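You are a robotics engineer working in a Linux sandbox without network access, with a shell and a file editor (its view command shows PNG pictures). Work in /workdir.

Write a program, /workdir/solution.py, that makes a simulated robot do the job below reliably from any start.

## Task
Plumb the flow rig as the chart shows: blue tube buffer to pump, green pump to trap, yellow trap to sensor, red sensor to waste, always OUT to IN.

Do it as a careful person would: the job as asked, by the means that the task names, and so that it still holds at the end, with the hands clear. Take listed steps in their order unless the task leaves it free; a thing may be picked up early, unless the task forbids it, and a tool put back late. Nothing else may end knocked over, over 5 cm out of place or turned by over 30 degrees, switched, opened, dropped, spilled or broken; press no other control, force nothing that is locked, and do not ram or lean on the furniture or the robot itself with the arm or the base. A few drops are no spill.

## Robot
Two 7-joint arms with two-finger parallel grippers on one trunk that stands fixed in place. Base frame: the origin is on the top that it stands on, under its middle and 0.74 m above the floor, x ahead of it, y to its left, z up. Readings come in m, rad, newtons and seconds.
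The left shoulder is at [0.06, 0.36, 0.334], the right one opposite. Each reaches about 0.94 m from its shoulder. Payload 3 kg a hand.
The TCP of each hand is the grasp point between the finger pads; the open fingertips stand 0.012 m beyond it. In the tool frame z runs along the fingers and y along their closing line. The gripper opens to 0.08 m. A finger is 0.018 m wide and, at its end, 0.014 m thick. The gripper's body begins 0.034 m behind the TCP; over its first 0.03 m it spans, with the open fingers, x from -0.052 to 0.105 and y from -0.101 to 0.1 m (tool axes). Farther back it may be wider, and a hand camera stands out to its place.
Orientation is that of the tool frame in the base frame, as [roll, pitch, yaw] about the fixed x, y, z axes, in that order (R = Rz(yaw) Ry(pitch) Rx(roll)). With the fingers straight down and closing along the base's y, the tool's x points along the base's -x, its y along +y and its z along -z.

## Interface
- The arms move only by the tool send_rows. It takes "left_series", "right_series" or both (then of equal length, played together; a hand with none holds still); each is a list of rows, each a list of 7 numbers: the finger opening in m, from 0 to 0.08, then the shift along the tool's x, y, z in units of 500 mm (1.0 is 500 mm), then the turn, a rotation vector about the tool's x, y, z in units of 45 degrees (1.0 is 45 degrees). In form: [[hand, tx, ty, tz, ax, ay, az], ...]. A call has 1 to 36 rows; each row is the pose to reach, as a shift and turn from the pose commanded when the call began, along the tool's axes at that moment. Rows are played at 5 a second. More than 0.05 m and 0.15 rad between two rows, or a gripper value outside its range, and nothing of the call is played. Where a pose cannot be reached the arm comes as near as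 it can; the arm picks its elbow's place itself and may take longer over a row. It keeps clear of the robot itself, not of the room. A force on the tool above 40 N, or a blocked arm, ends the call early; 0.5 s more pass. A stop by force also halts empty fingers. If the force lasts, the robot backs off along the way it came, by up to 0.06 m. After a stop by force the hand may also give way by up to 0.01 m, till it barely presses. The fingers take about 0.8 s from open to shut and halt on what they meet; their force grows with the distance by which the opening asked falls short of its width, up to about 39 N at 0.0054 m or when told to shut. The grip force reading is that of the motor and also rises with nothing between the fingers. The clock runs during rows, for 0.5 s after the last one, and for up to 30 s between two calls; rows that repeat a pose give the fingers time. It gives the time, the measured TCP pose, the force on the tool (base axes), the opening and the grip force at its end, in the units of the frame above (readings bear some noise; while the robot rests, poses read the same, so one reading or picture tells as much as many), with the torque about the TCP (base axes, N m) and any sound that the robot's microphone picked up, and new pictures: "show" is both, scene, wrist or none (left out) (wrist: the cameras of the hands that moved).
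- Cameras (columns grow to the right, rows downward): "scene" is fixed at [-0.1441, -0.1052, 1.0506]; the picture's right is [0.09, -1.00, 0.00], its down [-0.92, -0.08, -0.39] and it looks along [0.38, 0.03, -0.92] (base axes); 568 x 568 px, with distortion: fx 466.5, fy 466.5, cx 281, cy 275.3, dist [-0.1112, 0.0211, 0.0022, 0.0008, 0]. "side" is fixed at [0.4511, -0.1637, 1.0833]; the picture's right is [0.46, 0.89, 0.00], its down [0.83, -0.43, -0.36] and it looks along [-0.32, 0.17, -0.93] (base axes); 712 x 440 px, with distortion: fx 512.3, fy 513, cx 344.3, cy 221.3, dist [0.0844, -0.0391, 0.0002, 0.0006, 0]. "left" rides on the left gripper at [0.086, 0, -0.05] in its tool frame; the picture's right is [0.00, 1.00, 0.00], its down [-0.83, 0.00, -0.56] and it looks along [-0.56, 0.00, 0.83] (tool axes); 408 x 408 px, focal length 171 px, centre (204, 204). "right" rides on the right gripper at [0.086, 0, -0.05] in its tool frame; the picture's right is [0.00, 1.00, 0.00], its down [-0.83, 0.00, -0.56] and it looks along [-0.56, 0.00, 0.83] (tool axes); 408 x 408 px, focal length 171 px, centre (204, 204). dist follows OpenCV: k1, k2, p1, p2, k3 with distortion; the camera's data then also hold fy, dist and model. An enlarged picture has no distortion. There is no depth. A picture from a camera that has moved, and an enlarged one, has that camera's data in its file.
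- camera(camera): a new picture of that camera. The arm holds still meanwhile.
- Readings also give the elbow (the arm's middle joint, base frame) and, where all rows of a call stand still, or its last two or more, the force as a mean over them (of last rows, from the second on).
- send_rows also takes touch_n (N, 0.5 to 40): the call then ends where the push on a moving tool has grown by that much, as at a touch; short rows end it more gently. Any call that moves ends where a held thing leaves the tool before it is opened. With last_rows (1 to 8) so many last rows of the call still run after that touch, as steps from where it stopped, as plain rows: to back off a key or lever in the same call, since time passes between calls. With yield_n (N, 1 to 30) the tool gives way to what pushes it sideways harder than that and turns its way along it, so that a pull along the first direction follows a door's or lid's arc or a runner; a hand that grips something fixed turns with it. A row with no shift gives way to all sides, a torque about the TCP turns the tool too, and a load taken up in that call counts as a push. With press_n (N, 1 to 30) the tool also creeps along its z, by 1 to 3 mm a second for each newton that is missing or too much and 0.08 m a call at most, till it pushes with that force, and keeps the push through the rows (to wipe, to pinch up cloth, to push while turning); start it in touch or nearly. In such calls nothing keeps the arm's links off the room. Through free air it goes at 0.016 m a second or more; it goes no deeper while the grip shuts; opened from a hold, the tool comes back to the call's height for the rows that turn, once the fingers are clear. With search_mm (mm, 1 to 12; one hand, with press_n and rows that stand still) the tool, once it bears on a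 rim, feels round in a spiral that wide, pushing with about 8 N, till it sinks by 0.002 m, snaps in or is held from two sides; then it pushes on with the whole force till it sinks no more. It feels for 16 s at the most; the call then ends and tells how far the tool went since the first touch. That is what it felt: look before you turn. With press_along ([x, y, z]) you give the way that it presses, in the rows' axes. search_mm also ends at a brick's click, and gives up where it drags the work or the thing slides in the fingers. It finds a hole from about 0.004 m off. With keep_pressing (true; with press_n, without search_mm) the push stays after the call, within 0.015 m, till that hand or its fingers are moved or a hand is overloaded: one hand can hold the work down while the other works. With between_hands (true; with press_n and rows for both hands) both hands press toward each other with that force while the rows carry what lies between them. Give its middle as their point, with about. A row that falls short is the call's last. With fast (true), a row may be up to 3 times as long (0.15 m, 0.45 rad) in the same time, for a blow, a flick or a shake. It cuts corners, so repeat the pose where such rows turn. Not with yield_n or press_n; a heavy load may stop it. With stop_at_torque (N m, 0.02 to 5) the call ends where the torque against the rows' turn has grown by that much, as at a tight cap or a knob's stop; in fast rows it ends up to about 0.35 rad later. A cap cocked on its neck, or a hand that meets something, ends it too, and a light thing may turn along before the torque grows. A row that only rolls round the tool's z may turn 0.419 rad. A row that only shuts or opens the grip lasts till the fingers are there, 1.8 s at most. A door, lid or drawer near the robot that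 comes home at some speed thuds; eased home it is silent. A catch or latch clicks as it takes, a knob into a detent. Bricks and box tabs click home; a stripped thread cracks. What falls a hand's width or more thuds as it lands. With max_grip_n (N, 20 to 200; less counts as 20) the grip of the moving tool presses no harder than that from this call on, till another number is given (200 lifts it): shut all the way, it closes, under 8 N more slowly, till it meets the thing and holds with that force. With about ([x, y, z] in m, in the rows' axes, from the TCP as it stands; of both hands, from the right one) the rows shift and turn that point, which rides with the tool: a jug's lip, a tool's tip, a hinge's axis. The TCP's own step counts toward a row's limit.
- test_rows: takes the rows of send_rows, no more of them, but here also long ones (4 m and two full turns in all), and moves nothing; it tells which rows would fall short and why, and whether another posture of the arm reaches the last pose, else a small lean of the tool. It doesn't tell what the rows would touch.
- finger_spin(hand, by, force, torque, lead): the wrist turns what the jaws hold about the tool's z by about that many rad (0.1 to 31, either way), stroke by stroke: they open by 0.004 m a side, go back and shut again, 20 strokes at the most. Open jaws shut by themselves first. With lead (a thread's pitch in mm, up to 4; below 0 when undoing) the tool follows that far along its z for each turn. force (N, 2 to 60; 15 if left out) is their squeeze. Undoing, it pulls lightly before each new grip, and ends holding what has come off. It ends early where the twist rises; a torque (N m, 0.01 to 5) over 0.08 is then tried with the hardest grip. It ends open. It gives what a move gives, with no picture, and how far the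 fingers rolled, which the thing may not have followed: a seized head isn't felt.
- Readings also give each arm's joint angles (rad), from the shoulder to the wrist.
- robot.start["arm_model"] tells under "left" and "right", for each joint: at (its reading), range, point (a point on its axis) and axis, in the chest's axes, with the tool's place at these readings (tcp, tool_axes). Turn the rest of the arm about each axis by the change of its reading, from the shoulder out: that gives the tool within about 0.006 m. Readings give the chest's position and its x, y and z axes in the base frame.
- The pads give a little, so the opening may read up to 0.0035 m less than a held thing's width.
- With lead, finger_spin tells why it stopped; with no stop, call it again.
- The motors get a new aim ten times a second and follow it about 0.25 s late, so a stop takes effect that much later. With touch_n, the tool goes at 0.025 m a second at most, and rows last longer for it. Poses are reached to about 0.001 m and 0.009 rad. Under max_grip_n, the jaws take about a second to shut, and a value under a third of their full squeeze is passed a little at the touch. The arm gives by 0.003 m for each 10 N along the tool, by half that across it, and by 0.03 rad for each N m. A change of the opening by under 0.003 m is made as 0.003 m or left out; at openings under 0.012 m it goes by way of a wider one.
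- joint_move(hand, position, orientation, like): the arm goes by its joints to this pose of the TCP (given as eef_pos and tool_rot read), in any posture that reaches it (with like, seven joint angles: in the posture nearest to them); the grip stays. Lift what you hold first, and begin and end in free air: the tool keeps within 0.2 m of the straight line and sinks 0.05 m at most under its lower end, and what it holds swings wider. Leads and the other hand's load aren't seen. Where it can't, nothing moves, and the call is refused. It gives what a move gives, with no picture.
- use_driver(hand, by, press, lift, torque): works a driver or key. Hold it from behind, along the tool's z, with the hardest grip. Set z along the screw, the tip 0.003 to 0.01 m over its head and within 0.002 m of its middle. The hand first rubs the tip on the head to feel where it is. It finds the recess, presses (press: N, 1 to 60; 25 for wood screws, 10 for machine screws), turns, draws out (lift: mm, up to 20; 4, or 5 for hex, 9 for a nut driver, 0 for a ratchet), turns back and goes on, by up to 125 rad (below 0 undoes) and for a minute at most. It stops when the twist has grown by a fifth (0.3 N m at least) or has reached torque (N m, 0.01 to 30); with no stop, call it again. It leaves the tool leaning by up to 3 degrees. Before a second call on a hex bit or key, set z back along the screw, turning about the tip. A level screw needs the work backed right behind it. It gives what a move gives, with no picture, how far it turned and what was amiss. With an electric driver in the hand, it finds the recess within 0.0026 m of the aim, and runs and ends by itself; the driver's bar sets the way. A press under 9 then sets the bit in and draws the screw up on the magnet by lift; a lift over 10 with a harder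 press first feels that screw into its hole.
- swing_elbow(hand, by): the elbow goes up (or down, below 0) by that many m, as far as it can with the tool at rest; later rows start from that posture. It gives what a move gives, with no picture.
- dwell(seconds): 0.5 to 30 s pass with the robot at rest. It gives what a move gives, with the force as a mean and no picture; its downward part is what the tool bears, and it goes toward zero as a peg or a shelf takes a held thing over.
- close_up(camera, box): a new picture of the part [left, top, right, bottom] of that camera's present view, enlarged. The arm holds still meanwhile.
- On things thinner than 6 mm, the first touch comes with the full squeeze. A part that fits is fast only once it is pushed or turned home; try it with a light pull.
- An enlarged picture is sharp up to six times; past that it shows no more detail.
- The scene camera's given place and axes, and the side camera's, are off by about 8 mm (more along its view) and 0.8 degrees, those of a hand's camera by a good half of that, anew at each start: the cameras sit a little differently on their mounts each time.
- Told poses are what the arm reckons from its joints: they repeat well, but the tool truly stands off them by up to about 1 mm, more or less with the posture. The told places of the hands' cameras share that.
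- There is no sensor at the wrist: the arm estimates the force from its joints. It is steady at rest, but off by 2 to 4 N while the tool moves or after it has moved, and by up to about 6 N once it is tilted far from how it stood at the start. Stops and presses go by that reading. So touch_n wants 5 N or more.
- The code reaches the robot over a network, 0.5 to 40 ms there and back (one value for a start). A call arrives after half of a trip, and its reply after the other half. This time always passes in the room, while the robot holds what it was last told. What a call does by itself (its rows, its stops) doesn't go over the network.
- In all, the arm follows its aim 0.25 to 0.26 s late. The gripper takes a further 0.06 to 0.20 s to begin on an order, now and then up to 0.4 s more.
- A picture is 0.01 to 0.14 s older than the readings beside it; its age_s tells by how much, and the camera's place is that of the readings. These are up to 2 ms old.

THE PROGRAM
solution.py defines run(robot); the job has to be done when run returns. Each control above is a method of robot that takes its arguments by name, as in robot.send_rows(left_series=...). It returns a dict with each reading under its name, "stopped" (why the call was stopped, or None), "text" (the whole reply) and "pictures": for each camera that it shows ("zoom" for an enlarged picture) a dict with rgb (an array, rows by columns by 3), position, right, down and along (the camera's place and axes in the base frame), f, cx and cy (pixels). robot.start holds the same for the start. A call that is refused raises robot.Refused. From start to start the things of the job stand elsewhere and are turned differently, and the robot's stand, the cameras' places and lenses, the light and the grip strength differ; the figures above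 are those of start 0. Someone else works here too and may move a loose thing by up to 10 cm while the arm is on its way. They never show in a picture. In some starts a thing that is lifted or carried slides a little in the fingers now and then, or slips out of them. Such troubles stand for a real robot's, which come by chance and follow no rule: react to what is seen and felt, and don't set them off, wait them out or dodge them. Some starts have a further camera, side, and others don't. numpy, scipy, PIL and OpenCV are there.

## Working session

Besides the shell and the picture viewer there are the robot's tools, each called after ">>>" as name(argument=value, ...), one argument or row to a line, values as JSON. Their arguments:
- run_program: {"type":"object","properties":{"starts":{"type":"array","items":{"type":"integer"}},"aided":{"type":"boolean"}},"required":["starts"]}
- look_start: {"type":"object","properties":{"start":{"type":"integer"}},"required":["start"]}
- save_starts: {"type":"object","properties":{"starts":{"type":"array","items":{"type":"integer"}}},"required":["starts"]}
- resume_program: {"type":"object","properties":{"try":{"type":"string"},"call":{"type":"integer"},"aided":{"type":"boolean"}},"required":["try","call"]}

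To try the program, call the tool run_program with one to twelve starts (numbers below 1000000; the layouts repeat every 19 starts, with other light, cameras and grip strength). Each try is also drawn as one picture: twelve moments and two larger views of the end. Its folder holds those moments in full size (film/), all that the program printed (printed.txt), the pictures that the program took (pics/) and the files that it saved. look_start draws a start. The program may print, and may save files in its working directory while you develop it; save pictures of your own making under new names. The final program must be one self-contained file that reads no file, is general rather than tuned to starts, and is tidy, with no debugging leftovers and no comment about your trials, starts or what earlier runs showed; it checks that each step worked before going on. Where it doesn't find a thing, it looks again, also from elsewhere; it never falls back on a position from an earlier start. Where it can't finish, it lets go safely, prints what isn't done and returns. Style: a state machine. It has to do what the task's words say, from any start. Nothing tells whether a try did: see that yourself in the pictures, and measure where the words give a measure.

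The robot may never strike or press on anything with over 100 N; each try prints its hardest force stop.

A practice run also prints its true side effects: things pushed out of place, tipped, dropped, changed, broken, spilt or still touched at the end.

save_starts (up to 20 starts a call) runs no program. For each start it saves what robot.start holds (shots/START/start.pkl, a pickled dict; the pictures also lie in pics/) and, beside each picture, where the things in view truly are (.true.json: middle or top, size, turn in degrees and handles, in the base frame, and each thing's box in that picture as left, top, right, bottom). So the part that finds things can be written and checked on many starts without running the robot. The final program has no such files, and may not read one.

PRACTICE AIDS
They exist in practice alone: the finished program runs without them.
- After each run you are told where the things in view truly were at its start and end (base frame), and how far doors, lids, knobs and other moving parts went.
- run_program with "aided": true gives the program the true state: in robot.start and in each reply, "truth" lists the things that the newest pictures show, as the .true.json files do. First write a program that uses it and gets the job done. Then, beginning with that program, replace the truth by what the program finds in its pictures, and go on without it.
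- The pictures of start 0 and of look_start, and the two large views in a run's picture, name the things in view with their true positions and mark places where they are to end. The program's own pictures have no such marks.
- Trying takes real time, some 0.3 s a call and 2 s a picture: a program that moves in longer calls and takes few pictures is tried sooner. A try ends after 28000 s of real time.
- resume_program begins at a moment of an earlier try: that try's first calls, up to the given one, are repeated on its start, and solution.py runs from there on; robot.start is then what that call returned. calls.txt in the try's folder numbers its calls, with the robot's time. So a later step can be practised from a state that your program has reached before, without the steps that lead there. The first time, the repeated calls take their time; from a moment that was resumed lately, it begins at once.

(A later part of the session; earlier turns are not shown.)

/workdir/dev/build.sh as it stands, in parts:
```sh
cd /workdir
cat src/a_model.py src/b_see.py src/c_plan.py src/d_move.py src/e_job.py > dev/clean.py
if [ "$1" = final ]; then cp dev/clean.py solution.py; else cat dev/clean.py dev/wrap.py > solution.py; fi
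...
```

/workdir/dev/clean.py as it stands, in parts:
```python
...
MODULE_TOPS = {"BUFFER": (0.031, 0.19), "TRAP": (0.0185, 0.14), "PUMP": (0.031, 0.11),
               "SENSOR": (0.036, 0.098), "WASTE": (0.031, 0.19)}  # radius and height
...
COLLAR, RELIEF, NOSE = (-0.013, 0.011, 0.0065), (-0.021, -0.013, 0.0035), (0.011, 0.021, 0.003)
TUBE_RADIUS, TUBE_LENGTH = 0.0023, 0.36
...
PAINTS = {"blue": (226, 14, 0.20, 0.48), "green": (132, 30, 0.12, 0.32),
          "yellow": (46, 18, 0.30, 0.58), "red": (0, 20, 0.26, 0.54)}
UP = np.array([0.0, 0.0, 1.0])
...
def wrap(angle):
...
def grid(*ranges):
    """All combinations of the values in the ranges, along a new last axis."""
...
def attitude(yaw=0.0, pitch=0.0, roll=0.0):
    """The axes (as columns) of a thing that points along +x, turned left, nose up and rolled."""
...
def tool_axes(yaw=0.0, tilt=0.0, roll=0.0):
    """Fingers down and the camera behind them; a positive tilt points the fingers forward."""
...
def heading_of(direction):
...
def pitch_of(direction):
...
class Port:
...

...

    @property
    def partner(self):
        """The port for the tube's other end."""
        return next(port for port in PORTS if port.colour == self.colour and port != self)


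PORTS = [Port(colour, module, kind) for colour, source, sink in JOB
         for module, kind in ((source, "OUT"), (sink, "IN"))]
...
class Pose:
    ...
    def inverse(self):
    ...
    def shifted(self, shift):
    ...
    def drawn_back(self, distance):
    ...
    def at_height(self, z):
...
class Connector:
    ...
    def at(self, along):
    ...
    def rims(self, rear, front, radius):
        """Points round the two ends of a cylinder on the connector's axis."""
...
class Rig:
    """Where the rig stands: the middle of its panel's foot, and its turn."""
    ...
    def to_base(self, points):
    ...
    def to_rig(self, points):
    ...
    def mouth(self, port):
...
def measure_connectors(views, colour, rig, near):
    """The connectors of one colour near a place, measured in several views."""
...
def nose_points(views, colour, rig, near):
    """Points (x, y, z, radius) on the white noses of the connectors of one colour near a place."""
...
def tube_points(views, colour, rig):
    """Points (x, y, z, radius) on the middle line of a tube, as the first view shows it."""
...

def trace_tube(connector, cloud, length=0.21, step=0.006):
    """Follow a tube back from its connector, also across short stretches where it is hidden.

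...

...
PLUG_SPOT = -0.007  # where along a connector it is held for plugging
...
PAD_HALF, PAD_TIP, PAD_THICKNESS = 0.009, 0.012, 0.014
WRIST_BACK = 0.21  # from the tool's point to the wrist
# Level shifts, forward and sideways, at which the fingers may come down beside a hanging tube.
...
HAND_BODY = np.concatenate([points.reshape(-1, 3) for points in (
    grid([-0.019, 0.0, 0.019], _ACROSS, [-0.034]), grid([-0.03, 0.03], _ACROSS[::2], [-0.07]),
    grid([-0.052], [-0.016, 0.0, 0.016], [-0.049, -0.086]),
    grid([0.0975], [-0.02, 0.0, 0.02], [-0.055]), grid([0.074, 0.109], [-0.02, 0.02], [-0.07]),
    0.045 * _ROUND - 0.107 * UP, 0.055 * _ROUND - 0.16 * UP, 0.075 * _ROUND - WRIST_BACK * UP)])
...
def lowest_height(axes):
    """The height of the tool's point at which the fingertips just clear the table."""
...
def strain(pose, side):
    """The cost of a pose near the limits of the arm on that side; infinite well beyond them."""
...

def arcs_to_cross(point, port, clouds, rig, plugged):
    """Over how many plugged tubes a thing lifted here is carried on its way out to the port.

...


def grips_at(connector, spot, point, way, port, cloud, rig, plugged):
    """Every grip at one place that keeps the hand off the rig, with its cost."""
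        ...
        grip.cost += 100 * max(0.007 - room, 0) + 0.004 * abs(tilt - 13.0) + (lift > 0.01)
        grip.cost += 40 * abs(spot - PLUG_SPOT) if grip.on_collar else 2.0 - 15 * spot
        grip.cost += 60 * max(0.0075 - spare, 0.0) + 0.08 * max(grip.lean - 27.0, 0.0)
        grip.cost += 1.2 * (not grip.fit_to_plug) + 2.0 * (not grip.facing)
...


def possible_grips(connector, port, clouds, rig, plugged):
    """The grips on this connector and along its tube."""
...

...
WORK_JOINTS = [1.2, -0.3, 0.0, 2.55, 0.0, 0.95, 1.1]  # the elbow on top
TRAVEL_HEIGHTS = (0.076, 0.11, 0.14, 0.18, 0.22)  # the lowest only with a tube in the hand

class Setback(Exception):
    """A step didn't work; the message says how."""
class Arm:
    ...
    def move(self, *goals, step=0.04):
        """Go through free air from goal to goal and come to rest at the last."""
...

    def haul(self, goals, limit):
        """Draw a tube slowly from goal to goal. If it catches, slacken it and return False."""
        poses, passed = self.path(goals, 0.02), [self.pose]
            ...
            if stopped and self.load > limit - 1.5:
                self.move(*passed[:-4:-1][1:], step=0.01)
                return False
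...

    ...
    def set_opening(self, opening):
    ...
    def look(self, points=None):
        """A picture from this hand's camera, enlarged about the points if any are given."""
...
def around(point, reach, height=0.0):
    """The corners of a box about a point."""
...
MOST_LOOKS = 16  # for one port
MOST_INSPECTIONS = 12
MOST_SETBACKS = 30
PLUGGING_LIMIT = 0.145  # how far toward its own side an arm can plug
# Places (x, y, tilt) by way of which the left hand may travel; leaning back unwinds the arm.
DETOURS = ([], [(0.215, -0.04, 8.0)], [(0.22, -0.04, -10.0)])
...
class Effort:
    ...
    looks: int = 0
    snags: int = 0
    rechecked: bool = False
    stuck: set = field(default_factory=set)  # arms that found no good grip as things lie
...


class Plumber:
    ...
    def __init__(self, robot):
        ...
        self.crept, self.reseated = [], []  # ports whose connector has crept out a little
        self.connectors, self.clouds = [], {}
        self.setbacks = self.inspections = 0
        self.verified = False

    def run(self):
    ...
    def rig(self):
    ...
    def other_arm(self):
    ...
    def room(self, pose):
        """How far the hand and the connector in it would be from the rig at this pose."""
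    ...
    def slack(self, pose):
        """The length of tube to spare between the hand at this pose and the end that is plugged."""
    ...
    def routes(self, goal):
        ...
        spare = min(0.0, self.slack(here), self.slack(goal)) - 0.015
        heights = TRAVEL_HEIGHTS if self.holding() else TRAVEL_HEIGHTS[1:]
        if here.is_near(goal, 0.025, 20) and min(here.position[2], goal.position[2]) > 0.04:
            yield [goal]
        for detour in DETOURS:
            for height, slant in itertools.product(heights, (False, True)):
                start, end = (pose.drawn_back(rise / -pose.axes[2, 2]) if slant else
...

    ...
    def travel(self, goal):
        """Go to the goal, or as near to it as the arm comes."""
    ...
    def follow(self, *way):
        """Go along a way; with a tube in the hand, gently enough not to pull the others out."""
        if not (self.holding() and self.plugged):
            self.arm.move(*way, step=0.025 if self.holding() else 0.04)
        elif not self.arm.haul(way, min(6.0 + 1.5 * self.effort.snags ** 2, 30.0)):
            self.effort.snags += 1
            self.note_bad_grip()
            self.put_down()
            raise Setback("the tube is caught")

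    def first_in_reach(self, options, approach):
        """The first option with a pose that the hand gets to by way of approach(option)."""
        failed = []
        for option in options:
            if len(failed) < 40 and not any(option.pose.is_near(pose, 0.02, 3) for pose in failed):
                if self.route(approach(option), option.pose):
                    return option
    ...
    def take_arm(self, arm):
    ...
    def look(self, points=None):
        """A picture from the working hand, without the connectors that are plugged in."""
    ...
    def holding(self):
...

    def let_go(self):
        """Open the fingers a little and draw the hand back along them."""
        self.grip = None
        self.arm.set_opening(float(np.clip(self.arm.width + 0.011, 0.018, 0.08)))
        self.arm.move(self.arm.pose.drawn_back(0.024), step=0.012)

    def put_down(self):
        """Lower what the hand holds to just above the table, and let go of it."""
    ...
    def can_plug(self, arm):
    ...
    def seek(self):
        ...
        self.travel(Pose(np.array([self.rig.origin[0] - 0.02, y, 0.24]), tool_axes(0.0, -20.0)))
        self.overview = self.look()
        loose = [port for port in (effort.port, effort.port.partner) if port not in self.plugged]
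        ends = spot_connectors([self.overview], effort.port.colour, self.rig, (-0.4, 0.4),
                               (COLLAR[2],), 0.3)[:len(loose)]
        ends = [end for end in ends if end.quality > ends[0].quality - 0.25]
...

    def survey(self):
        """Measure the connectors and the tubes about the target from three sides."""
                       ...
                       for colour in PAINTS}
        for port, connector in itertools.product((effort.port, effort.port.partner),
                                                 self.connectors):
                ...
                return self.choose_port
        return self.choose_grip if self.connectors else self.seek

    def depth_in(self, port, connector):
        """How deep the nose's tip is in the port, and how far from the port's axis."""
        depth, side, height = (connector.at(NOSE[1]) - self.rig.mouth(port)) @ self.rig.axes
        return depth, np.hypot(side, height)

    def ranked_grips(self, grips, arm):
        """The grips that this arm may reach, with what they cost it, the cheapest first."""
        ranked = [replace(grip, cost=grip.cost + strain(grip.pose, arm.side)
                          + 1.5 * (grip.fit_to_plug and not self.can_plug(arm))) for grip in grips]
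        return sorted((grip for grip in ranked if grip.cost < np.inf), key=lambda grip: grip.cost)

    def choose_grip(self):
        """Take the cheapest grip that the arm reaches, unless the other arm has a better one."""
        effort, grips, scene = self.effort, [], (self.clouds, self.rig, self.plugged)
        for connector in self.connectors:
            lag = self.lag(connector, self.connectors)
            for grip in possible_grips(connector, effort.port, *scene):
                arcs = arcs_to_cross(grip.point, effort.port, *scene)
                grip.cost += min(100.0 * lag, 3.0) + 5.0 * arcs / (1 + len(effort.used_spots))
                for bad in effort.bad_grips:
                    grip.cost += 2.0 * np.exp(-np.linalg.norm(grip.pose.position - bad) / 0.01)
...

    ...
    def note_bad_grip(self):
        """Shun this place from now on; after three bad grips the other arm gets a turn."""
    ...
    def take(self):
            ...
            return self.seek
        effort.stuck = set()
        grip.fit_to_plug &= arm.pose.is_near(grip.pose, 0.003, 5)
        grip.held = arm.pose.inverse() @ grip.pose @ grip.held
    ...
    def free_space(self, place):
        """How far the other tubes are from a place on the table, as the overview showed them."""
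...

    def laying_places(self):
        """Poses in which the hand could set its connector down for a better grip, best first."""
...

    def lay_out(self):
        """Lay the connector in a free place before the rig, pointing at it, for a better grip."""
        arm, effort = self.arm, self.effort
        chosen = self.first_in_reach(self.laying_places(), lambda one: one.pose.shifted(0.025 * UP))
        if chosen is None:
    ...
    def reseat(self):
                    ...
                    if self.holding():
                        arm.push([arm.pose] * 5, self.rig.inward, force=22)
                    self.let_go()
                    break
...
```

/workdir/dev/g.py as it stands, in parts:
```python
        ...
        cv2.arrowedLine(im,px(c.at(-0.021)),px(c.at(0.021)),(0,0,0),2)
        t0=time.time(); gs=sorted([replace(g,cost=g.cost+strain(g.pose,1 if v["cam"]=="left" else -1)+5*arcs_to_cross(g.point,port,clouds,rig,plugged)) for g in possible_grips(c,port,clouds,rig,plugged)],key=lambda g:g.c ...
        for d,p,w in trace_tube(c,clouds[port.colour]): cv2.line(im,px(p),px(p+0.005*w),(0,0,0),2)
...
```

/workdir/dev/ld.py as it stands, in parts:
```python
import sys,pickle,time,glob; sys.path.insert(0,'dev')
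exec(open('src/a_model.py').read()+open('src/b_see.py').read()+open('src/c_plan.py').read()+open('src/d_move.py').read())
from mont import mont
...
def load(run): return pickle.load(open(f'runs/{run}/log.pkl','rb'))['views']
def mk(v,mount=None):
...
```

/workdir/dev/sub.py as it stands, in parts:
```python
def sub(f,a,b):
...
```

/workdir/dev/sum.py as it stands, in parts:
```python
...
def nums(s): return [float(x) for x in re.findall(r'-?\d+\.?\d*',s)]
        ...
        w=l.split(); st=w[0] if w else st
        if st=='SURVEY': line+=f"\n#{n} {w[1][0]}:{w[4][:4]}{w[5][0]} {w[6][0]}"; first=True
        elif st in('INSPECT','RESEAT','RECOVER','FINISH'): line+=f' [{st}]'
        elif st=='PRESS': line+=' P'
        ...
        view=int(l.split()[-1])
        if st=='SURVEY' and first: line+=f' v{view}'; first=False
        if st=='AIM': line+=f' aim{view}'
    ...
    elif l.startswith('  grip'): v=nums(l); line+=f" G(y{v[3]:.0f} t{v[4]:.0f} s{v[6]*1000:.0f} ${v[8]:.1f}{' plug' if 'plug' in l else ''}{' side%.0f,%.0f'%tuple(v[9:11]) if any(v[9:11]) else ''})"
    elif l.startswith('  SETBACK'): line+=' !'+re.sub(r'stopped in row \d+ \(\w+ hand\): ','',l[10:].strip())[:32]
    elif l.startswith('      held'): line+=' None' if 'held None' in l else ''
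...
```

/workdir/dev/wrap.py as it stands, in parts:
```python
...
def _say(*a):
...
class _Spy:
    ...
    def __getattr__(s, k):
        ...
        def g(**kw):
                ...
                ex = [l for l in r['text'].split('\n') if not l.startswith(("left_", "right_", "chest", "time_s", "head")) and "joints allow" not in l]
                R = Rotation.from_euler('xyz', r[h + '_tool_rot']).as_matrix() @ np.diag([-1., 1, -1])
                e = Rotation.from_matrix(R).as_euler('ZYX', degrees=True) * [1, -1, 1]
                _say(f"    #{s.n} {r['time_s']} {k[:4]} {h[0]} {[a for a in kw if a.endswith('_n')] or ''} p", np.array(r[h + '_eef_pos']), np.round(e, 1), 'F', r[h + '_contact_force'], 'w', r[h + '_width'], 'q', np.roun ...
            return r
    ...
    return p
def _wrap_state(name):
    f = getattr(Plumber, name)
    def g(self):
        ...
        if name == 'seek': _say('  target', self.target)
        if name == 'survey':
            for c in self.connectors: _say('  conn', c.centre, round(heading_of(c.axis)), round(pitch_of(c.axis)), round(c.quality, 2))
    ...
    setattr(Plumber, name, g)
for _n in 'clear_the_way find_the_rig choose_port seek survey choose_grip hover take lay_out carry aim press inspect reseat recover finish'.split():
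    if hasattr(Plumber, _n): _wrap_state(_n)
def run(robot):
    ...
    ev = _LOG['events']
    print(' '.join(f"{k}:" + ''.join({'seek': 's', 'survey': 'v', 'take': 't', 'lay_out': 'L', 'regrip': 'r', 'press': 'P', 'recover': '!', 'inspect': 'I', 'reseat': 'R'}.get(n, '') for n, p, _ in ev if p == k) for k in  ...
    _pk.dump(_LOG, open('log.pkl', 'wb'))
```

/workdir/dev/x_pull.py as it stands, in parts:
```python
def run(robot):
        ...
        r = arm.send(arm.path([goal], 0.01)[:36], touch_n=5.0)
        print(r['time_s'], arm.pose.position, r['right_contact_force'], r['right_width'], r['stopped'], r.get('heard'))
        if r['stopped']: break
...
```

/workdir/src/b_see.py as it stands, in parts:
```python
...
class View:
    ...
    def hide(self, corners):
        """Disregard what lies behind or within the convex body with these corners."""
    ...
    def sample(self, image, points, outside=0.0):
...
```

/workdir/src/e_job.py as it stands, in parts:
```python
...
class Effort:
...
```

View /workdir/v/a.png

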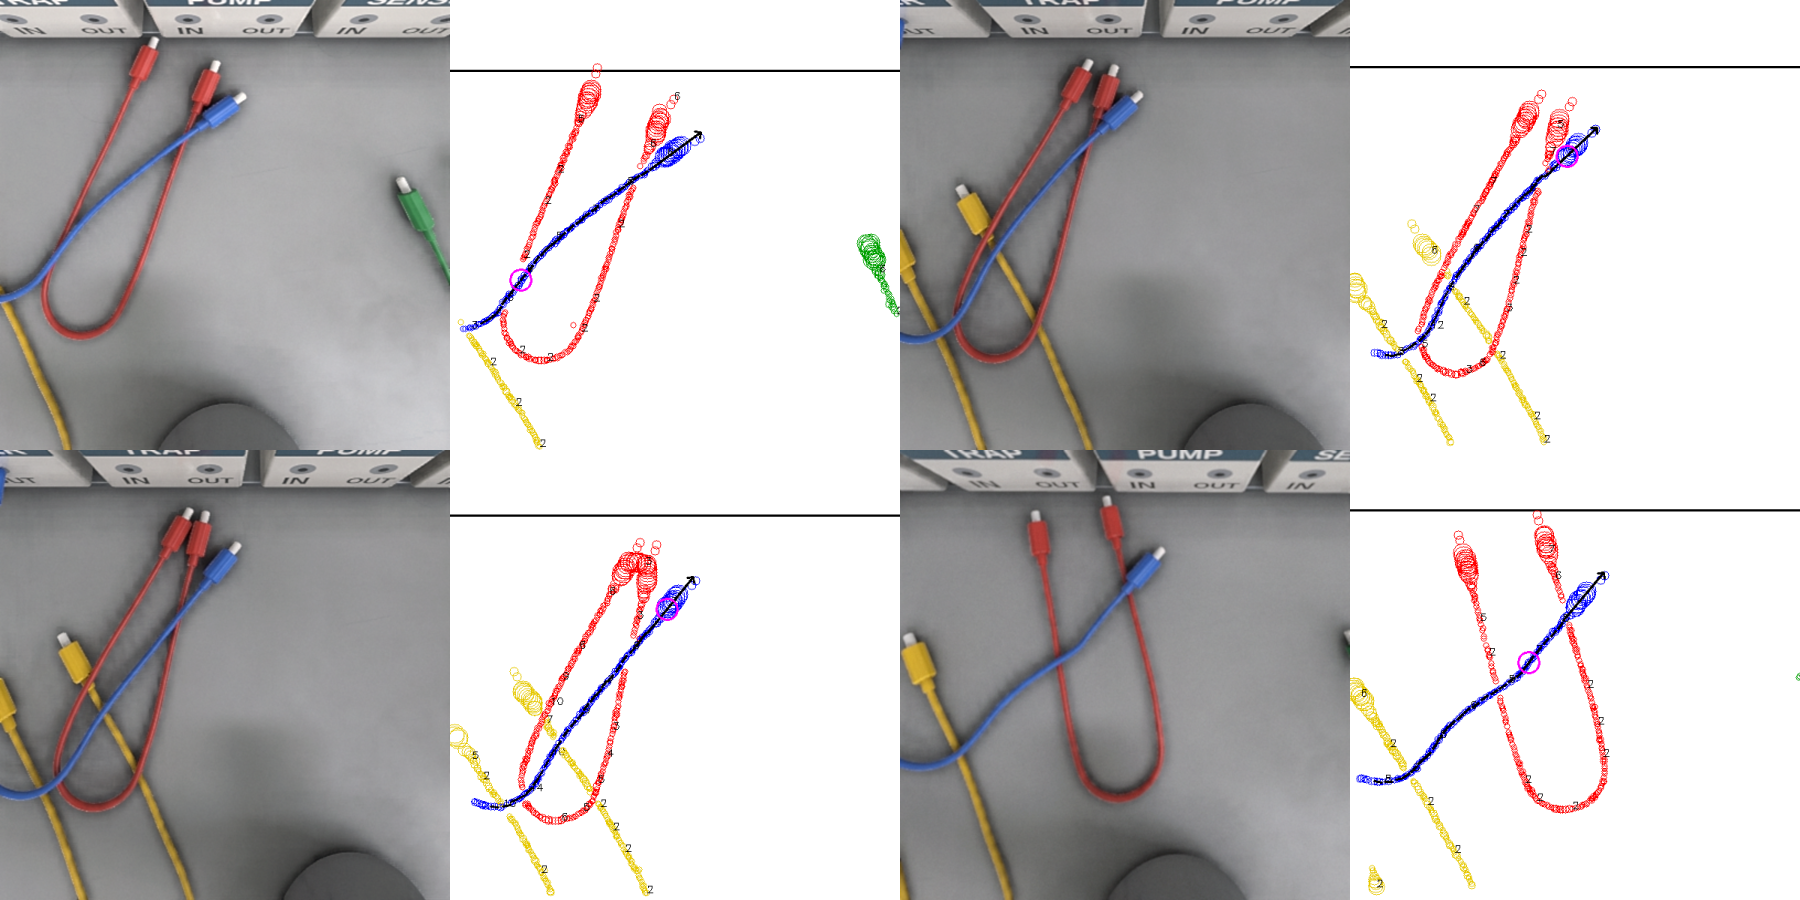

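```bash
cd /workdir && cp -r src src_028 && cat dev/sub.py && python3 - <<'EOF'
exec(open('dev/sub.py').read())
s=open('src/c_plan.py').read()
a=s.index('def arcs_to_cross'); b=s.index('def grips_at')
s=s[:a]+s[b:]
a=s.index('def possible_grips')
s=s[:a]+'''def line_behind(connector, cloud):
    """(spot, point, way to the nose) along a connector and the tube behind it."""
    spots = (0.017, 0.011, 0.005, -0.001, PLUG_SPOT, -0.0105, -0.016, -0.021)
    return ([(spot, connector.at(spot), connector.axis) for spot in spots]
            + [(-distance, point, way) for distance, point, way in trace_tube(connector, cloud)])


def line_from_port(port, clouds, rig):
    """The same along a tube from its plugged end, as far as it meets no other tube."""
    others = np.concatenate([cloud for colour, cloud in clouds.items() if colour != port.colour])
    line = []
    for distance, point, way in trace_tube(rig.seat(port), clouds[port.colour], TUBE_LENGTH - 0.07):
        if np.linalg.norm(others[:, :2] - point[:2], axis=1).min(initial=1.0) < 0.005:
            break
        line.append((distance - TUBE_LENGTH, point, -way))
    return line


def possible_grips(connector, line, port, clouds, rig, plugged):
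    """The grips along a line that leads to this connector."""
    own = clouds[port.colour]
    others = [cloud for colour, cloud in clouds.items() if colour != port.colour]
    for spot, point, way in line:
        if -0.25 < spot < COLLAR[1]:
            near = np.array([place for along, place, _ in line if abs(along - spot) < 0.06])
            apart = np.linalg.norm((own[:, None, :3] - near) * [1, 1, 0.3], axis=2).min(axis=1)
            cloud = np.concatenate([own[apart > 0.007], *others])
            yield from grips_at(connector, spot, point, way, port, cloud, rig, plugged)
'''
open('src/c_plan.py','w').write(s)
sub('b','length=0.21, step=0.006','length=0.19, step=0.007')
sub('c',"WRIST_BACK = 0.21","STIFF_LENGTH = 0.06  # so much tube turns with the hand; the rest trails like a rope\nWRIST_BACK = 0.21")
sub('d',"TRAVEL_HEIGHTS = (0.076, 0.11, 0.14, 0.18, 0.22)  # the lowest only with a tube in the hand","TRAVEL_HEIGHTS = (0.076, 0.11, 0.14, 0.18, 0.22)")
sub('d','''    def haul(self, goals, limit):
        """Draw a tube slowly from goal to goal. If it catches, slacken it and return False."""''','''    def haul(self, goals, limit, retreat):
        """Draw a tube slowly from goal to goal, and tell whether it came along.

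        If it catches, the hand goes back the way it came, by retreat (m) at most."""''')
sub('d','''                self.move(*passed[:-4:-1][1:], step=0.01)''','''                self.move(*passed[-2::-1][:round(retreat / 0.02)], step=0.02)''')
sub('e',"PLUGGING_LIMIT = 0.145","PLUGGING_LIMIT = 0.1")
sub('e','''    snags: int = 0
''','''    idle_looks: int = 0  # since the tube was last moved
    snags: int = 0
''')
sub('e','''        heights = TRAVEL_HEIGHTS if self.holding() else TRAVEL_HEIGHTS[1:]
        if here''','''        choices = [TRAVEL_HEIGHTS] if self.holding() else [TRAVEL_HEIGHTS[1:], TRAVEL_HEIGHTS[:1]]
        if here''')
sub('e','''        for detour in DETOURS:
''','''        for heights, detour in itertools.product(choices, DETOURS):
''')
sub('e','''        """Go along a way; with a tube in the hand, gently enough not to pull the others out."""
        if not (self.holding() and self.plugged):
            self.arm.move(*way, step=0.025 if self.holding() else 0.04)
        elif not self.arm.haul(way, min(6.0 + 1.5 * self.effort.snags ** 2, 30.0)):
            self.effort.snags += 1
            self.note_bad_grip()
            self.put_down()
            raise Setback("the tube is caught")
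''','''        """Go along a way; with a tube in the hand, gently enough not to pull the others out.

        A tube that catches with one end plugged may be winding round another one. It is taken
        all the way back, to be drawn out from the plugged side."""
        if not (self.holding() and self.plugged):
            return self.arm.move(*way, step=0.025 if self.holding() else 0.04)
        effort = self.effort
        winding = effort.port.partner in self.plugged and self.grip.spot > -0.1
        if not self.arm.haul(way, min(6.0 + 1.5 * effort.snags ** 2, 30.0), 0.5 if winding else 0.04):
            effort.snags += 1
            effort.idle_looks = MOST_IDLE_LOOKS * winding
            self.note_bad_grip()
            self.put_down()
            raise Setback("the tube is caught")
''')
sub('e','''MOST_INSPECTIONS = 12''','''MOST_IDLE_LOOKS = 3
MOST_INSPECTIONS = 12''')
sub('e','''    def let_go(self):
        """Open the fingers a little and draw the hand back along them."""
        self.grip = None
        self.arm.set_opening(float(np.clip(self.arm.width + 0.011, 0.018, 0.08)))''','''    def let_go(self, gap=0.011):
        """Open the fingers by that much and draw the hand back along them."""
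        self.grip = None
        self.arm.set_opening(float(np.clip(self.arm.width + gap, 0.018, 0.08)))''')
sub('e','''            self.verified = False
            self.let_go()''','''            self.verified = False
            self.let_go(0.02)''')
sub('e','''force=22)
                    self.let_go()''','''force=22)
                    self.let_go(0.02)''')
sub('e','''        self.overview = self.look()
''','''        self.overview = self.look()
        if effort.idle_looks >= MOST_IDLE_LOOKS and effort.port.partner in self.plugged:
            return self.follow_tube
''')
s=open('src/e_job.py').read()
a=s.index('    def survey(self):'); b=s.index('        for port, connector in itertools.product((effort.port, effort.port.partner),')
s=s[:a]+'''    def measure(self):
        """Measure the connectors and the tubes about the target from three sides."""
        effort, side, views = self.effort, self.arm.side, []
        effort.looks += 1
        effort.idle_looks += 1
        self.arm.opening = 0.08
        x, y = self.rig.origin[0], -side * np.clip(-side * self.target[1], 0.0, 0.12)
        area = around(np.array([min(self.target[0] - 0.02, x - 0.11), self.target[1], 0.0]), 0.125)
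        for place, tilt in (([x - 0.02, y, 0.18], -20.0),
                            ([x - 0.075, y + 0.08 * side, 0.16], -6.0),
                            ([x - 0.075, y - 0.08 * side, 0.16], -6.0)):
            self.travel(Pose(np.array(place), tool_axes(0.0, tilt)))
            views.append(self.look(area))
        self.connectors = measure_connectors(views, effort.port.colour, self.rig, self.target)
        self.clouds = {colour: np.r_[tube_points(views, colour, self.rig),
                                     nose_points(views, colour, self.rig, self.target)]
                       for colour in PAINTS}

    def survey(self):
        """Take a close look at the loose ends, and at their tube for places to grip it."""
        effort = self.effort
        self.measure()
        self.lines = [(connector, line_behind(connector, self.clouds[effort.port.colour]))
                      for connector in self.connectors]
'''+s[b:]
open('src/e_job.py','w').write(s)
sub('e','''        return self.choose_grip if self.connectors else self.seek
''','''        return self.choose_grip if self.connectors else self.seek

    def follow_tube(self):
        """The loose end is hidden or caught: follow the tube from its plugged end, to pull there."""
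        effort, seat = self.effort, self.rig.seat(self.effort.port.partner)
        self.target = seat.at(-0.08) - [0.0, 0.07 * np.sign(seat.centre[1]), 0.0]
        self.take_arm(min(self.arms, key=lambda arm: arm.side * self.target[1]))
        self.measure()
        effort.idle_looks, effort.stuck, self.connectors = 0, set(), []
        line = line_from_port(effort.port.partner, self.clouds, self.rig)
        if not line:
            return self.seek
        spot, point, way = line[-1]
        self.lines = [(Connector(point - spot * way, way), line)]
        return self.choose_grip
''')
sub('e','''        for connector in self.connectors:
            lag = self.lag(connector, self.connectors)
            for grip in possible_grips(connector, effort.port, *scene):
                arcs = arcs_to_cross(grip.point, effort.port, *scene)
                grip.cost += min(100.0 * lag, 3.0) + 5.0 * arcs / (1 + len(effort.used_spots))
''','''        for connector, line in self.lines:
            lag = self.lag(connector, [end for end, _ in self.lines])
            for grip in possible_grips(connector, line, effort.port, *scene):
                grip.cost += min(100.0 * lag, 3.0)
''')
sub('e',"self.connectors, self.clouds = [], {}","self.connectors, self.lines, self.clouds = [], [], {}")
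sub('e','''        effort.stuck = set()
        grip.fit_to_plug &=''','''        effort.stuck, effort.idle_looks = set(), 0
        grip.fit_to_plug &=''')
s=open('src/e_job.py').read()
a=s.index('    def laying_places(self):'); b=s.index('    def lay_out(self):')
s=s[:a]+'''    def place_cost(self, place):
        """How badly the connector in hand would lie at this place, for its next grip."""
        effort, arm, y = self.effort, self.arm, place[1]
        plugger = arm if self.can_plug(arm) else self.other_arm()
        best_y = (arm.pose.position[1] + self.rig.mouth(effort.port)[1]) / 2
        best_depth = 0.06 if MODULE_TOPS[effort.port.module][1] > 0.15 else 0.075
        cost = 30 * abs(self.rig.to_rig(place)[0] + best_depth) + 6 * abs(y - best_y)
        cost += 70 * (0.05 - self.free_space(place)) + 40 * max(plugger.side * y - 0.04, 0.0)
        if effort.port.partner in self.plugged:
            cost += 60 * max(0.04 - abs(y - self.rig.mouth(effort.port.partner)[1]), 0.0)
        for other in self.connectors:  # stay clear of the tube's other end, without crossing it
            way = np.sign(self.grip.connector.centre[1] - other.centre[1])
            cost += 70 * abs(way) * np.clip(0.05 - way * (y - other.centre[1]), 0.0, 0.05)
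        return cost + sum(np.exp(-np.linalg.norm(place - used) / 0.02) for used in effort.used_spots)

    def laying_places(self):
        """Places for the front of the stiff piece in the hand, with where the connector would end.

        Returns a list of (cost, place, end), the best first."""
        start, places = self.grip.connector.centre, []
        for depth, y in itertools.product((0.05, 0.06, 0.075, 0.09, 0.11, 0.14),
                                          np.arange(-0.21, 0.211, 0.015)):
            place = np.array([self.rig.to_base([-depth, y, 0.0])[0], y, COLLAR[2]])
            distance = np.linalg.norm(start - place) + 1e-6
            end = place + (start - place) * min(self.grip.trailing / distance, 1.0)
            progress = np.linalg.norm(end - start)
            cost = self.place_cost(end) + 40 * max(self.arm.side * y - 0.06, 0.0)
            places.append((cost + 80 * max(min(self.grip.trailing, 0.05) - progress, 0), place, end))
        return sorted(places, key=lambda place: place[0])[:60]

    def laying_poses(self):
        """Grips as they could be set down to make the connector lie better, the best first."""
        grip, arm, options = self.grip, self.arm, []
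        spare = min(0.015, self.slack(arm.pose) + 0.02)
        hand = grip.held.inverse().shifted([grip.trailing, 0.0, 0.0])
        share = min(grip.trailing / 0.08, 1.0)  # of the trailing tube in the connector's heading
        for (cost, place, end), heading, pitch in itertools.product(
                self.laying_places(), range(-180, 180, 15), (0, 10, -10)):
            pose = Pose(place, attitude(self.rig.yaw + heading, pitch)) @ hand
            height = max(pose.position[2] + abs(pitch) / 3000, lowest_height(pose.axes))
            pose = pose.at_height(height + 0.001)
            hardship = strain(pose, arm.side)
            if (hardship < 3.0 and pose.axes[0, 0] < 0.45 and pose.place(HAND_BODY)[:, 2].min() > 0.012
                    and self.slack(pose) > spare and self.room(pose) > 0.005):
                bend = share * wrap(heading_of(end - place) - heading)
                across = abs(wrap(heading + bend))
                needed = 0.04 + 0.1 * np.sin(np.radians(min(across, 180 - across) - 25))
                total = cost + (1 - 0.6 * share) * across / 25 + abs(bend) / 60 + abs(pitch) / 30
                total += 60 * max(needed + self.rig.to_rig(end)[0], 0.0)  # room to grip it again
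                options.append(replace(grip, point=end, pose=pose, cost=total + hardship))
        return sorted(options, key=lambda option: option.cost)

'''+s[b:]
s=s.replace("self.first_in_reach(self.laying_places(), lambda one: one.pose.shifted(0.025 * UP))","self.first_in_reach(self.laying_poses(), lambda one: one.pose.shifted(0.025 * UP))")
open('src/e_job.py','w').write(s)
sub('c','''    @property
    def facing(self):''','''    @property
    def trailing(self):
        """The length of tube that trails between the stiff piece in the hand and the connector."""
        return max(-self.spot - STIFF_LENGTH, 0.0)

    @property
    def facing(self):''')
sub('c',"grip.cost += 40 * abs(spot - PLUG_SPOT) if grip.on_collar else 2.0 - 15 * spot","grip.cost += 40 * abs(spot - PLUG_SPOT) if grip.on_collar else 2.0 - 15 * spot\n        grip.cost += 12 * grip.trailing")
EOF
sed -i "s/choose_port seek survey/choose_port seek survey follow_tube/; s/'survey': 'v',/'survey': 'v', 'follow_tube': 'f',/" dev/wrap.py
python3 - <<'EOF'
import re
s=open('/workdir/dev/wrap.py').read()
s=s.replace("""        if name == 'survey':""","""        if name == 'follow_tube' and pl_lines(self): _say('  conn', self.lines[0][0].centre, round(heading_of(self.lines[0][0].axis)), 0, 0.0)
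        if name == 'lay_out': _say('  end', self.target)
        if name == 'survey':""").replace("def _wrap_state(name):","pl_lines = lambda p: p.lines and not p.connectors\ndef _wrap_state(name):")
open('/workdir/dev/wrap.py','w').write(s)
s=open('/workdir/dev/sum.py').read()
s=s.replace("""if st=='SURVEY': line+=f"\\n#{n} {w[1][0]}:{w[4][:4]}{w[5][0]} {w[6][0]}"; first=True""","""if st in('SURVEY','FOLLOW_TUBE'): line+=f"\\n#{n} {w[1][0]}:{w[4][:4]}{w[5][0]} {w[6][0]}{' FOLLOW'*(st!='SURVEY')}"; first=True""").replace("if st=='SURVEY' and first","if st in('SURVEY','FOLLOW_TUBE') and first")
s=s.replace("""    elif l.startswith('  SETBACK')""","""    elif l.startswith('  end'): v=nums(l); line+=f"->{v[0]*1000:.0f},{v[1]*1000:.0f}"
    elif l.startswith('  SETBACK')""")
open('/workdir/dev/sum.py','w').write(s)
s=open('/workdir/dev/g.py').read()
s=s.replace("+5*arcs_to_cross(g.point,port,clouds,rig,plugged))",")").replace("possible_grips(c,port,","possible_grips(c,line_behind(c,clouds[port.colour]),port,")
open('/workdir/dev/g.py','w').write(s)
EOF
sh dev/build.sh && awk 'length>100' dev/clean.py; cat dev/ld.py; python3 -m pyflakes dev/clean.py 2>&1 | head
```

```text
def sub(f,a,b):
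    f=f if '/' in f else 'src/'+{'a':'a_model','b':'b_see','c':'c_plan','d':'d_move','e':'e_job'}[f]+'.py'
    s=open(f).read(); assert s.count(a)==1,(f,a,s.count(a)); open(f,'w').write(s.replace(a,b))
1724 solution.py
        if not self.arm.haul(way, min(6.0 + 1.5 * effort.snags ** 2, 30.0), 0.5 if winding else 0.04):
        """The loose end is hidden or caught: follow the tube from its plugged end, to pull there."""
        return cost + sum(np.exp(-np.linalg.norm(place - used) / 0.02) for used in effort.used_spots)
            places.append((cost + 80 * max(min(self.grip.trailing, 0.05) - progress, 0), place, end))
            if (hardship < 3.0 and pose.axes[0, 0] < 0.45 and pose.place(HAND_BODY)[:, 2].min() > 0.012
import sys,pickle,time,glob; sys.path.insert(0,'dev')
exec(open('src/a_model.py').read()+open('src/b_see.py').read()+open('src/c_plan.py').read()+open('src/d_move.py').read())
from mont import mont
np.set_printoptions(precision=1,suppress=True,linewidth=190)
def load(run): return pickle.load(open(f'runs/{run}/log.pkl','rb'))['views']
def mk(v,mount=None):
    return View(dict(v,rgb=cv2.imdecode(v['png'],1)[...,::-1]),v['axes'],v['mount'] if mount is None else mount,v['white'])
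def true_conns(v,colour=None):
    out=[]
    for t in v['truth'] or []:
        if t['name']==(colour or v['colour'])+' connector':
            out.append(Connector(np.array(t['centre']),attitude(t['yaw']+90,t['tilt']-90)[:,0]))
    return out
def bgr(V): return (V.rgb[...,::-1]*255).clip(0,255).astype(np.uint8).copy()
def draw(im,V,c,col):
    px=grid(np.arange(408.),np.arange(408.)).reshape(-1,2)
    m=(outline_distance(V,c,px)<0).reshape(408,408).T.astype(np.uint8)
    cv2.drawContours(im,cv2.findContours(m,cv2.RETR_LIST,cv2.CHAIN_APPROX_NONE)[0],-1,col,1)
python3.13: No module named pyflakes
```

```bash
cd /workdir && cat > dev/dec.py <<'EOF'
exec(open('dev/ld.py').read()); exec(open('src/e_job.py').read())
np.set_printoptions(precision=3)
class FakeRobot:
    start={'left_width':0.08,'right_width':0.08}
ims=[]
for arg in sys.argv[1:]:
    run,i=arg.split(':'); i=int(i); L=load(run)
    vs=L[i:i+3]; v=vs[0]; rig=Rig(*v['rig']); plugged={PORTS[k] for k in v['plugged']}; port=PORTS[v['port']]
    ov=[x for x in L[:i] if x['state']=='seek'][-1]
    V=[mk(x) for x in vs]; O=mk(ov)
    for w in V+[O]:
        for p in plugged: w.hide(rig.seat(p).rims(RELIEF[0], COLLAR[1], COLLAR[2] + 0.0015))
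    P=Plumber(FakeRobot()); P.plugged=plugged; P.effort=Effort(port); P.overview=O
    for a in P.arms: a.rig=rig
    P.arm=P.arms[v['cam']=='right']
    P.connectors=cs=measure_connectors(V,port.colour,rig,v['target'])
    P.clouds=clouds={c:np.r_[tube_points(V,c,rig),nose_points(V,c,rig,v['target'])] for c in PAINTS}
    k=1200; im=np.full((400,700,3),255,np.uint8)
    px=lambda p:(int(350-p[1]*k),int(370-p[0]*k))
    COL=dict(blue=(255,0,0),green=(0,160,0),yellow=(0,200,230),red=(0,0,255))
    cv2.line(im,px([0.28,1]),px([0.28,-1]),(0,0,0),2)
    G=grid(np.arange(0.0,0.28,0.002),np.arange(-0.29,0.29,0.002),[0.01])[:,:,0]
    for c in PAINTS:
        for p in G[O.sample(O.paints[c],G)>0.5]: cv2.circle(im,px(p),1,tuple(int(170+x/3) for x in COL[c]),-1)
    for c,cl in clouds.items():
        for p in cl: cv2.circle(im,px(p),int(p[3]*k),COL[c],1)
    t0=time.time()
    lines=[(c,line_behind(c,clouds[port.colour])) for c in cs]
    if not cs and port.partner in plugged:
        line=line_from_port(port.partner,clouds,rig); print('line',len(line))
        if line: s,p,w=line[-1]; lines=[(Connector(p-s*w,w),line)]
    grips=[]
    for c,line in lines:
        cv2.arrowedLine(im,px(c.at(-0.021)),px(c.at(0.021)),(0,0,0),2)
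        for g in possible_grips(c,line,port,clouds,rig,plugged):
            g.cost+=min(100*P.lag(c,[e for e,_ in lines]),3); grips.append(g)
    gs=P.ranked_grips(grips,P.arm)
    print(arg,port,v['cam'],[(c.centre,round(heading_of(c.axis))) for c,_ in lines],len(gs),round(time.time()-t0,1))
    for n,g in enumerate([g for g in gs if g.on_collar][:1]+[g for g in gs if not g.on_collar and g.spot>-0.09][:1]+[g for g in gs if g.spot<-0.09][:1]):
        P.grip=g; a=P.arm; a.opening=0.0; up=g.pose.drawn_back(0.024)
        a.readings.update({a.name+'_width':0.012 if g.on_collar else 0.003,a.name+'_eef_pos':up.position,a.name+'_tool_rot':Rotation.from_matrix(up.axes).as_euler('xyz')})
        t0=time.time(); o=P.laying_poses()[:1]
        print('    ',round(g.spot,3),g.pose.position,'yaw',round(heading_of(-g.pose.axes[:,0])),'tilt',round(pitch_of(-g.pose.axes[:,0])),'cost',round(g.cost,2),'plug'*g.fit_to_plug,'->',[(x.pose.position,round(heading_of(-x.pose.axes[:,0])),x.point,round(float(x.cost),1)) for x in o],round(time.time()-t0,1))
        col=(255,0,255) if g is gs[0] else (150,150,150)
        cv2.circle(im,px(g.point),9,col,2)
        for x in o: cv2.arrowedLine(im,px(g.point),px(x.pose.position),col,1,tipLength=0.05); cv2.line(im,px(x.pose.position),px(x.point),col,3)
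    cv2.putText(im,arg,(5,20),0,0.6,(0,0,0),1); ims.append(im)
while len(ims)%2: ims.append(ims[0]*0)
cv2.imwrite('v/a.png',np.vstack([np.hstack(ims[i:i+2]) for i in range(0,len(ims),2)]))
EOF
python3 dev/dec.py 028_start53:17 028_start53:54 028_start53:84 028_start53:89 028_start54:35 028_start54:71 028_start55:17 028_start55:105 2>&1 | sed 's/array//g' | cut -c1-220
```

```text
028_start53:17 blue tube in PUMP IN right [(([ 0.175, -0.007,  0.007]), -66)] 988 0.6
     0.005 [ 0.177 -0.011  0.016] yaw 84 tilt 30 cost 6.05  -> [(([ 0.202, -0.048,  0.016]), 45, ([ 0.205, -0.045,  0.006]), 6.3)] 0.4
     -0.061 [0.153 0.049 0.017] yaw -82 tilt -28 cost 6.3  -> [(([0.145, 0.105, 0.017]), 0, ([0.205, 0.104, 0.007]), 1.6)] 0.4
     -0.156 [0.106 0.131 0.016] yaw -54 tilt -28 cost 10.1  -> [(([0.111, 0.185, 0.029]), -60, ([0.163, 0.042, 0.007]), 6.3)] 0.4
028_start53:54 yellow tube in TRAP OUT right [(([0.269, 0.205, 0.008]), 54)] 171 0.5
     -0.076 [0.223 0.146 0.03 ] yaw 18 tilt 13 cost 7.48  -> [(([0.178, 0.075, 0.016]), -30, ([0.234, 0.061, 0.007]), 3.2)] 0.4
     -0.115 [0.197 0.119 0.036] yaw 43 tilt 13 cost 6.15  -> [(([0.141, 0.07 , 0.028]), 60, ([0.212, 0.156, 0.007]), 4.6)] 0.4
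028_start53:84 red tube in SENSOR OUT left [(([0.264, 0.019, 0.007]), 3)] 66 0.3
     -0.067 [0.202 0.001 0.015] yaw 15 tilt 13 cost 8.98  -> [(([ 0.148, -0.135,  0.033]), 0, ([ 0.207, -0.129,  0.007]), 1.1)] 0.4
     -0.155 [ 0.203 -0.053  0.06 ] yaw 84 tilt -15 cost 8.72  -> [(([ 0.155, -0.152,  0.015]), -105, ([ 0.185, -0.127,  0.007]), 6.3)] 0.4
line 29
028_start53:89 red tube in SENSOR OUT left [(([0.114, 0.001, 0.088]), 105)] 483 0.4
     -0.104 [ 0.135 -0.072  0.025] yaw -64 tilt -15 cost 8.28  -> [(([ 0.18 , -0.176,  0.028]), -45, ([ 0.132, -0.098,  0.029]), 6.2)] 0.5
028_start54:35 yellow tube in SENSOR IN right [(([0.176, 0.243, 0.006]), 13), (([0.182, 0.2  , 0.008]), 17)] 1040 1.1
     -0.007 [0.169 0.241 0.015] yaw 13 tilt 7 cost 6.92 plug -> [(([0.198, 0.09 , 0.016]), 0, ([0.205, 0.09 , 0.006]), 4.5)] 0.6
     -0.044 [0.14  0.189 0.016] yaw -29 tilt -28 cost 7.05  -> [(([0.162, 0.09 , 0.018]), 0, ([0.205, 0.09 , 0.006]), 1.1)] 0.6
     -0.14 [0.048 0.163 0.016] yaw -19 tilt -28 cost 7.79  -> [(([0.11 , 0.023, 0.017]), 60, ([0.165, 0.151, 0.007]), 5.7)] 0.6
028_start54:71 red tube in WASTE IN left [(([0.244, 0.126, 0.006]), -3), (([0.248, 0.174, 0.006]), -1)] 618 1.0
     -0.016 [0.228 0.127 0.015] yaw -3 tilt 22 cost 8.52  -> [(([ 0.204, -0.135,  0.017]), 0, ([ 0.22 , -0.135,  0.006]), 0.6)] 0.4
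     -0.045 [0.2   0.129 0.013] yaw -1 tilt 0 cost 5.46  -> [(([ 0.175, -0.135,  0.015]), 0, ([ 0.22 , -0.135,  0.006]), 0.6)] 0.6
     -0.135 [0.11  0.132 0.016] yaw -6 tilt -28 cost 6.74  -> [(([ 0.1  , -0.22 ,  0.034]), 45, ([ 0.164, -0.109,  0.006]), 5.2)] 0.6
028_start55:17 blue tube in PUMP IN right [(([0.226, 0.005, 0.007]), -54)] 467 0.4
     -0.007 [0.222 0.01  0.017] yaw -24 tilt 18 cost 6.87 plug -> [(([0.197, 0.135, 0.016]), 0, ([0.205, 0.135, 0.006]), 0.8)] 0.4
     -0.074 [0.183 0.064 0.015] yaw -50 tilt 13 cost 8.05  -> [(([0.147, 0.15 , 0.016]), 15, ([0.207, 0.151, 0.007]), 1.3)] 0.3
     -0.131 [0.144 0.104 0.016] yaw -31 tilt -28 cost 6.62  -> [(([0.111, 0.17 , 0.031]), -60, ([0.182, 0.064, 0.007]), 4.1)] 0.4
028_start55:105 red tube in WASTE IN left [(([0.264, 0.108, 0.006]), -5), (([0.265, 0.047, 0.006]), -1)] 680 1.0
     -0.062 [0.203 0.049 0.015] yaw -3 tilt 13 cost 7.72  -> [(([ 0.16 , -0.135,  0.02 ]), 0, ([ 0.221, -0.133,  0.006]), 0.4)] 0.5
     -0.119 [0.147 0.052 0.013] yaw -3 tilt 0 cost 7.3  -> [(([ 0.148, -0.153,  0.018]), -45, ([ 0.208, -0.139,  0.006]), 3.2)] 0.5
```

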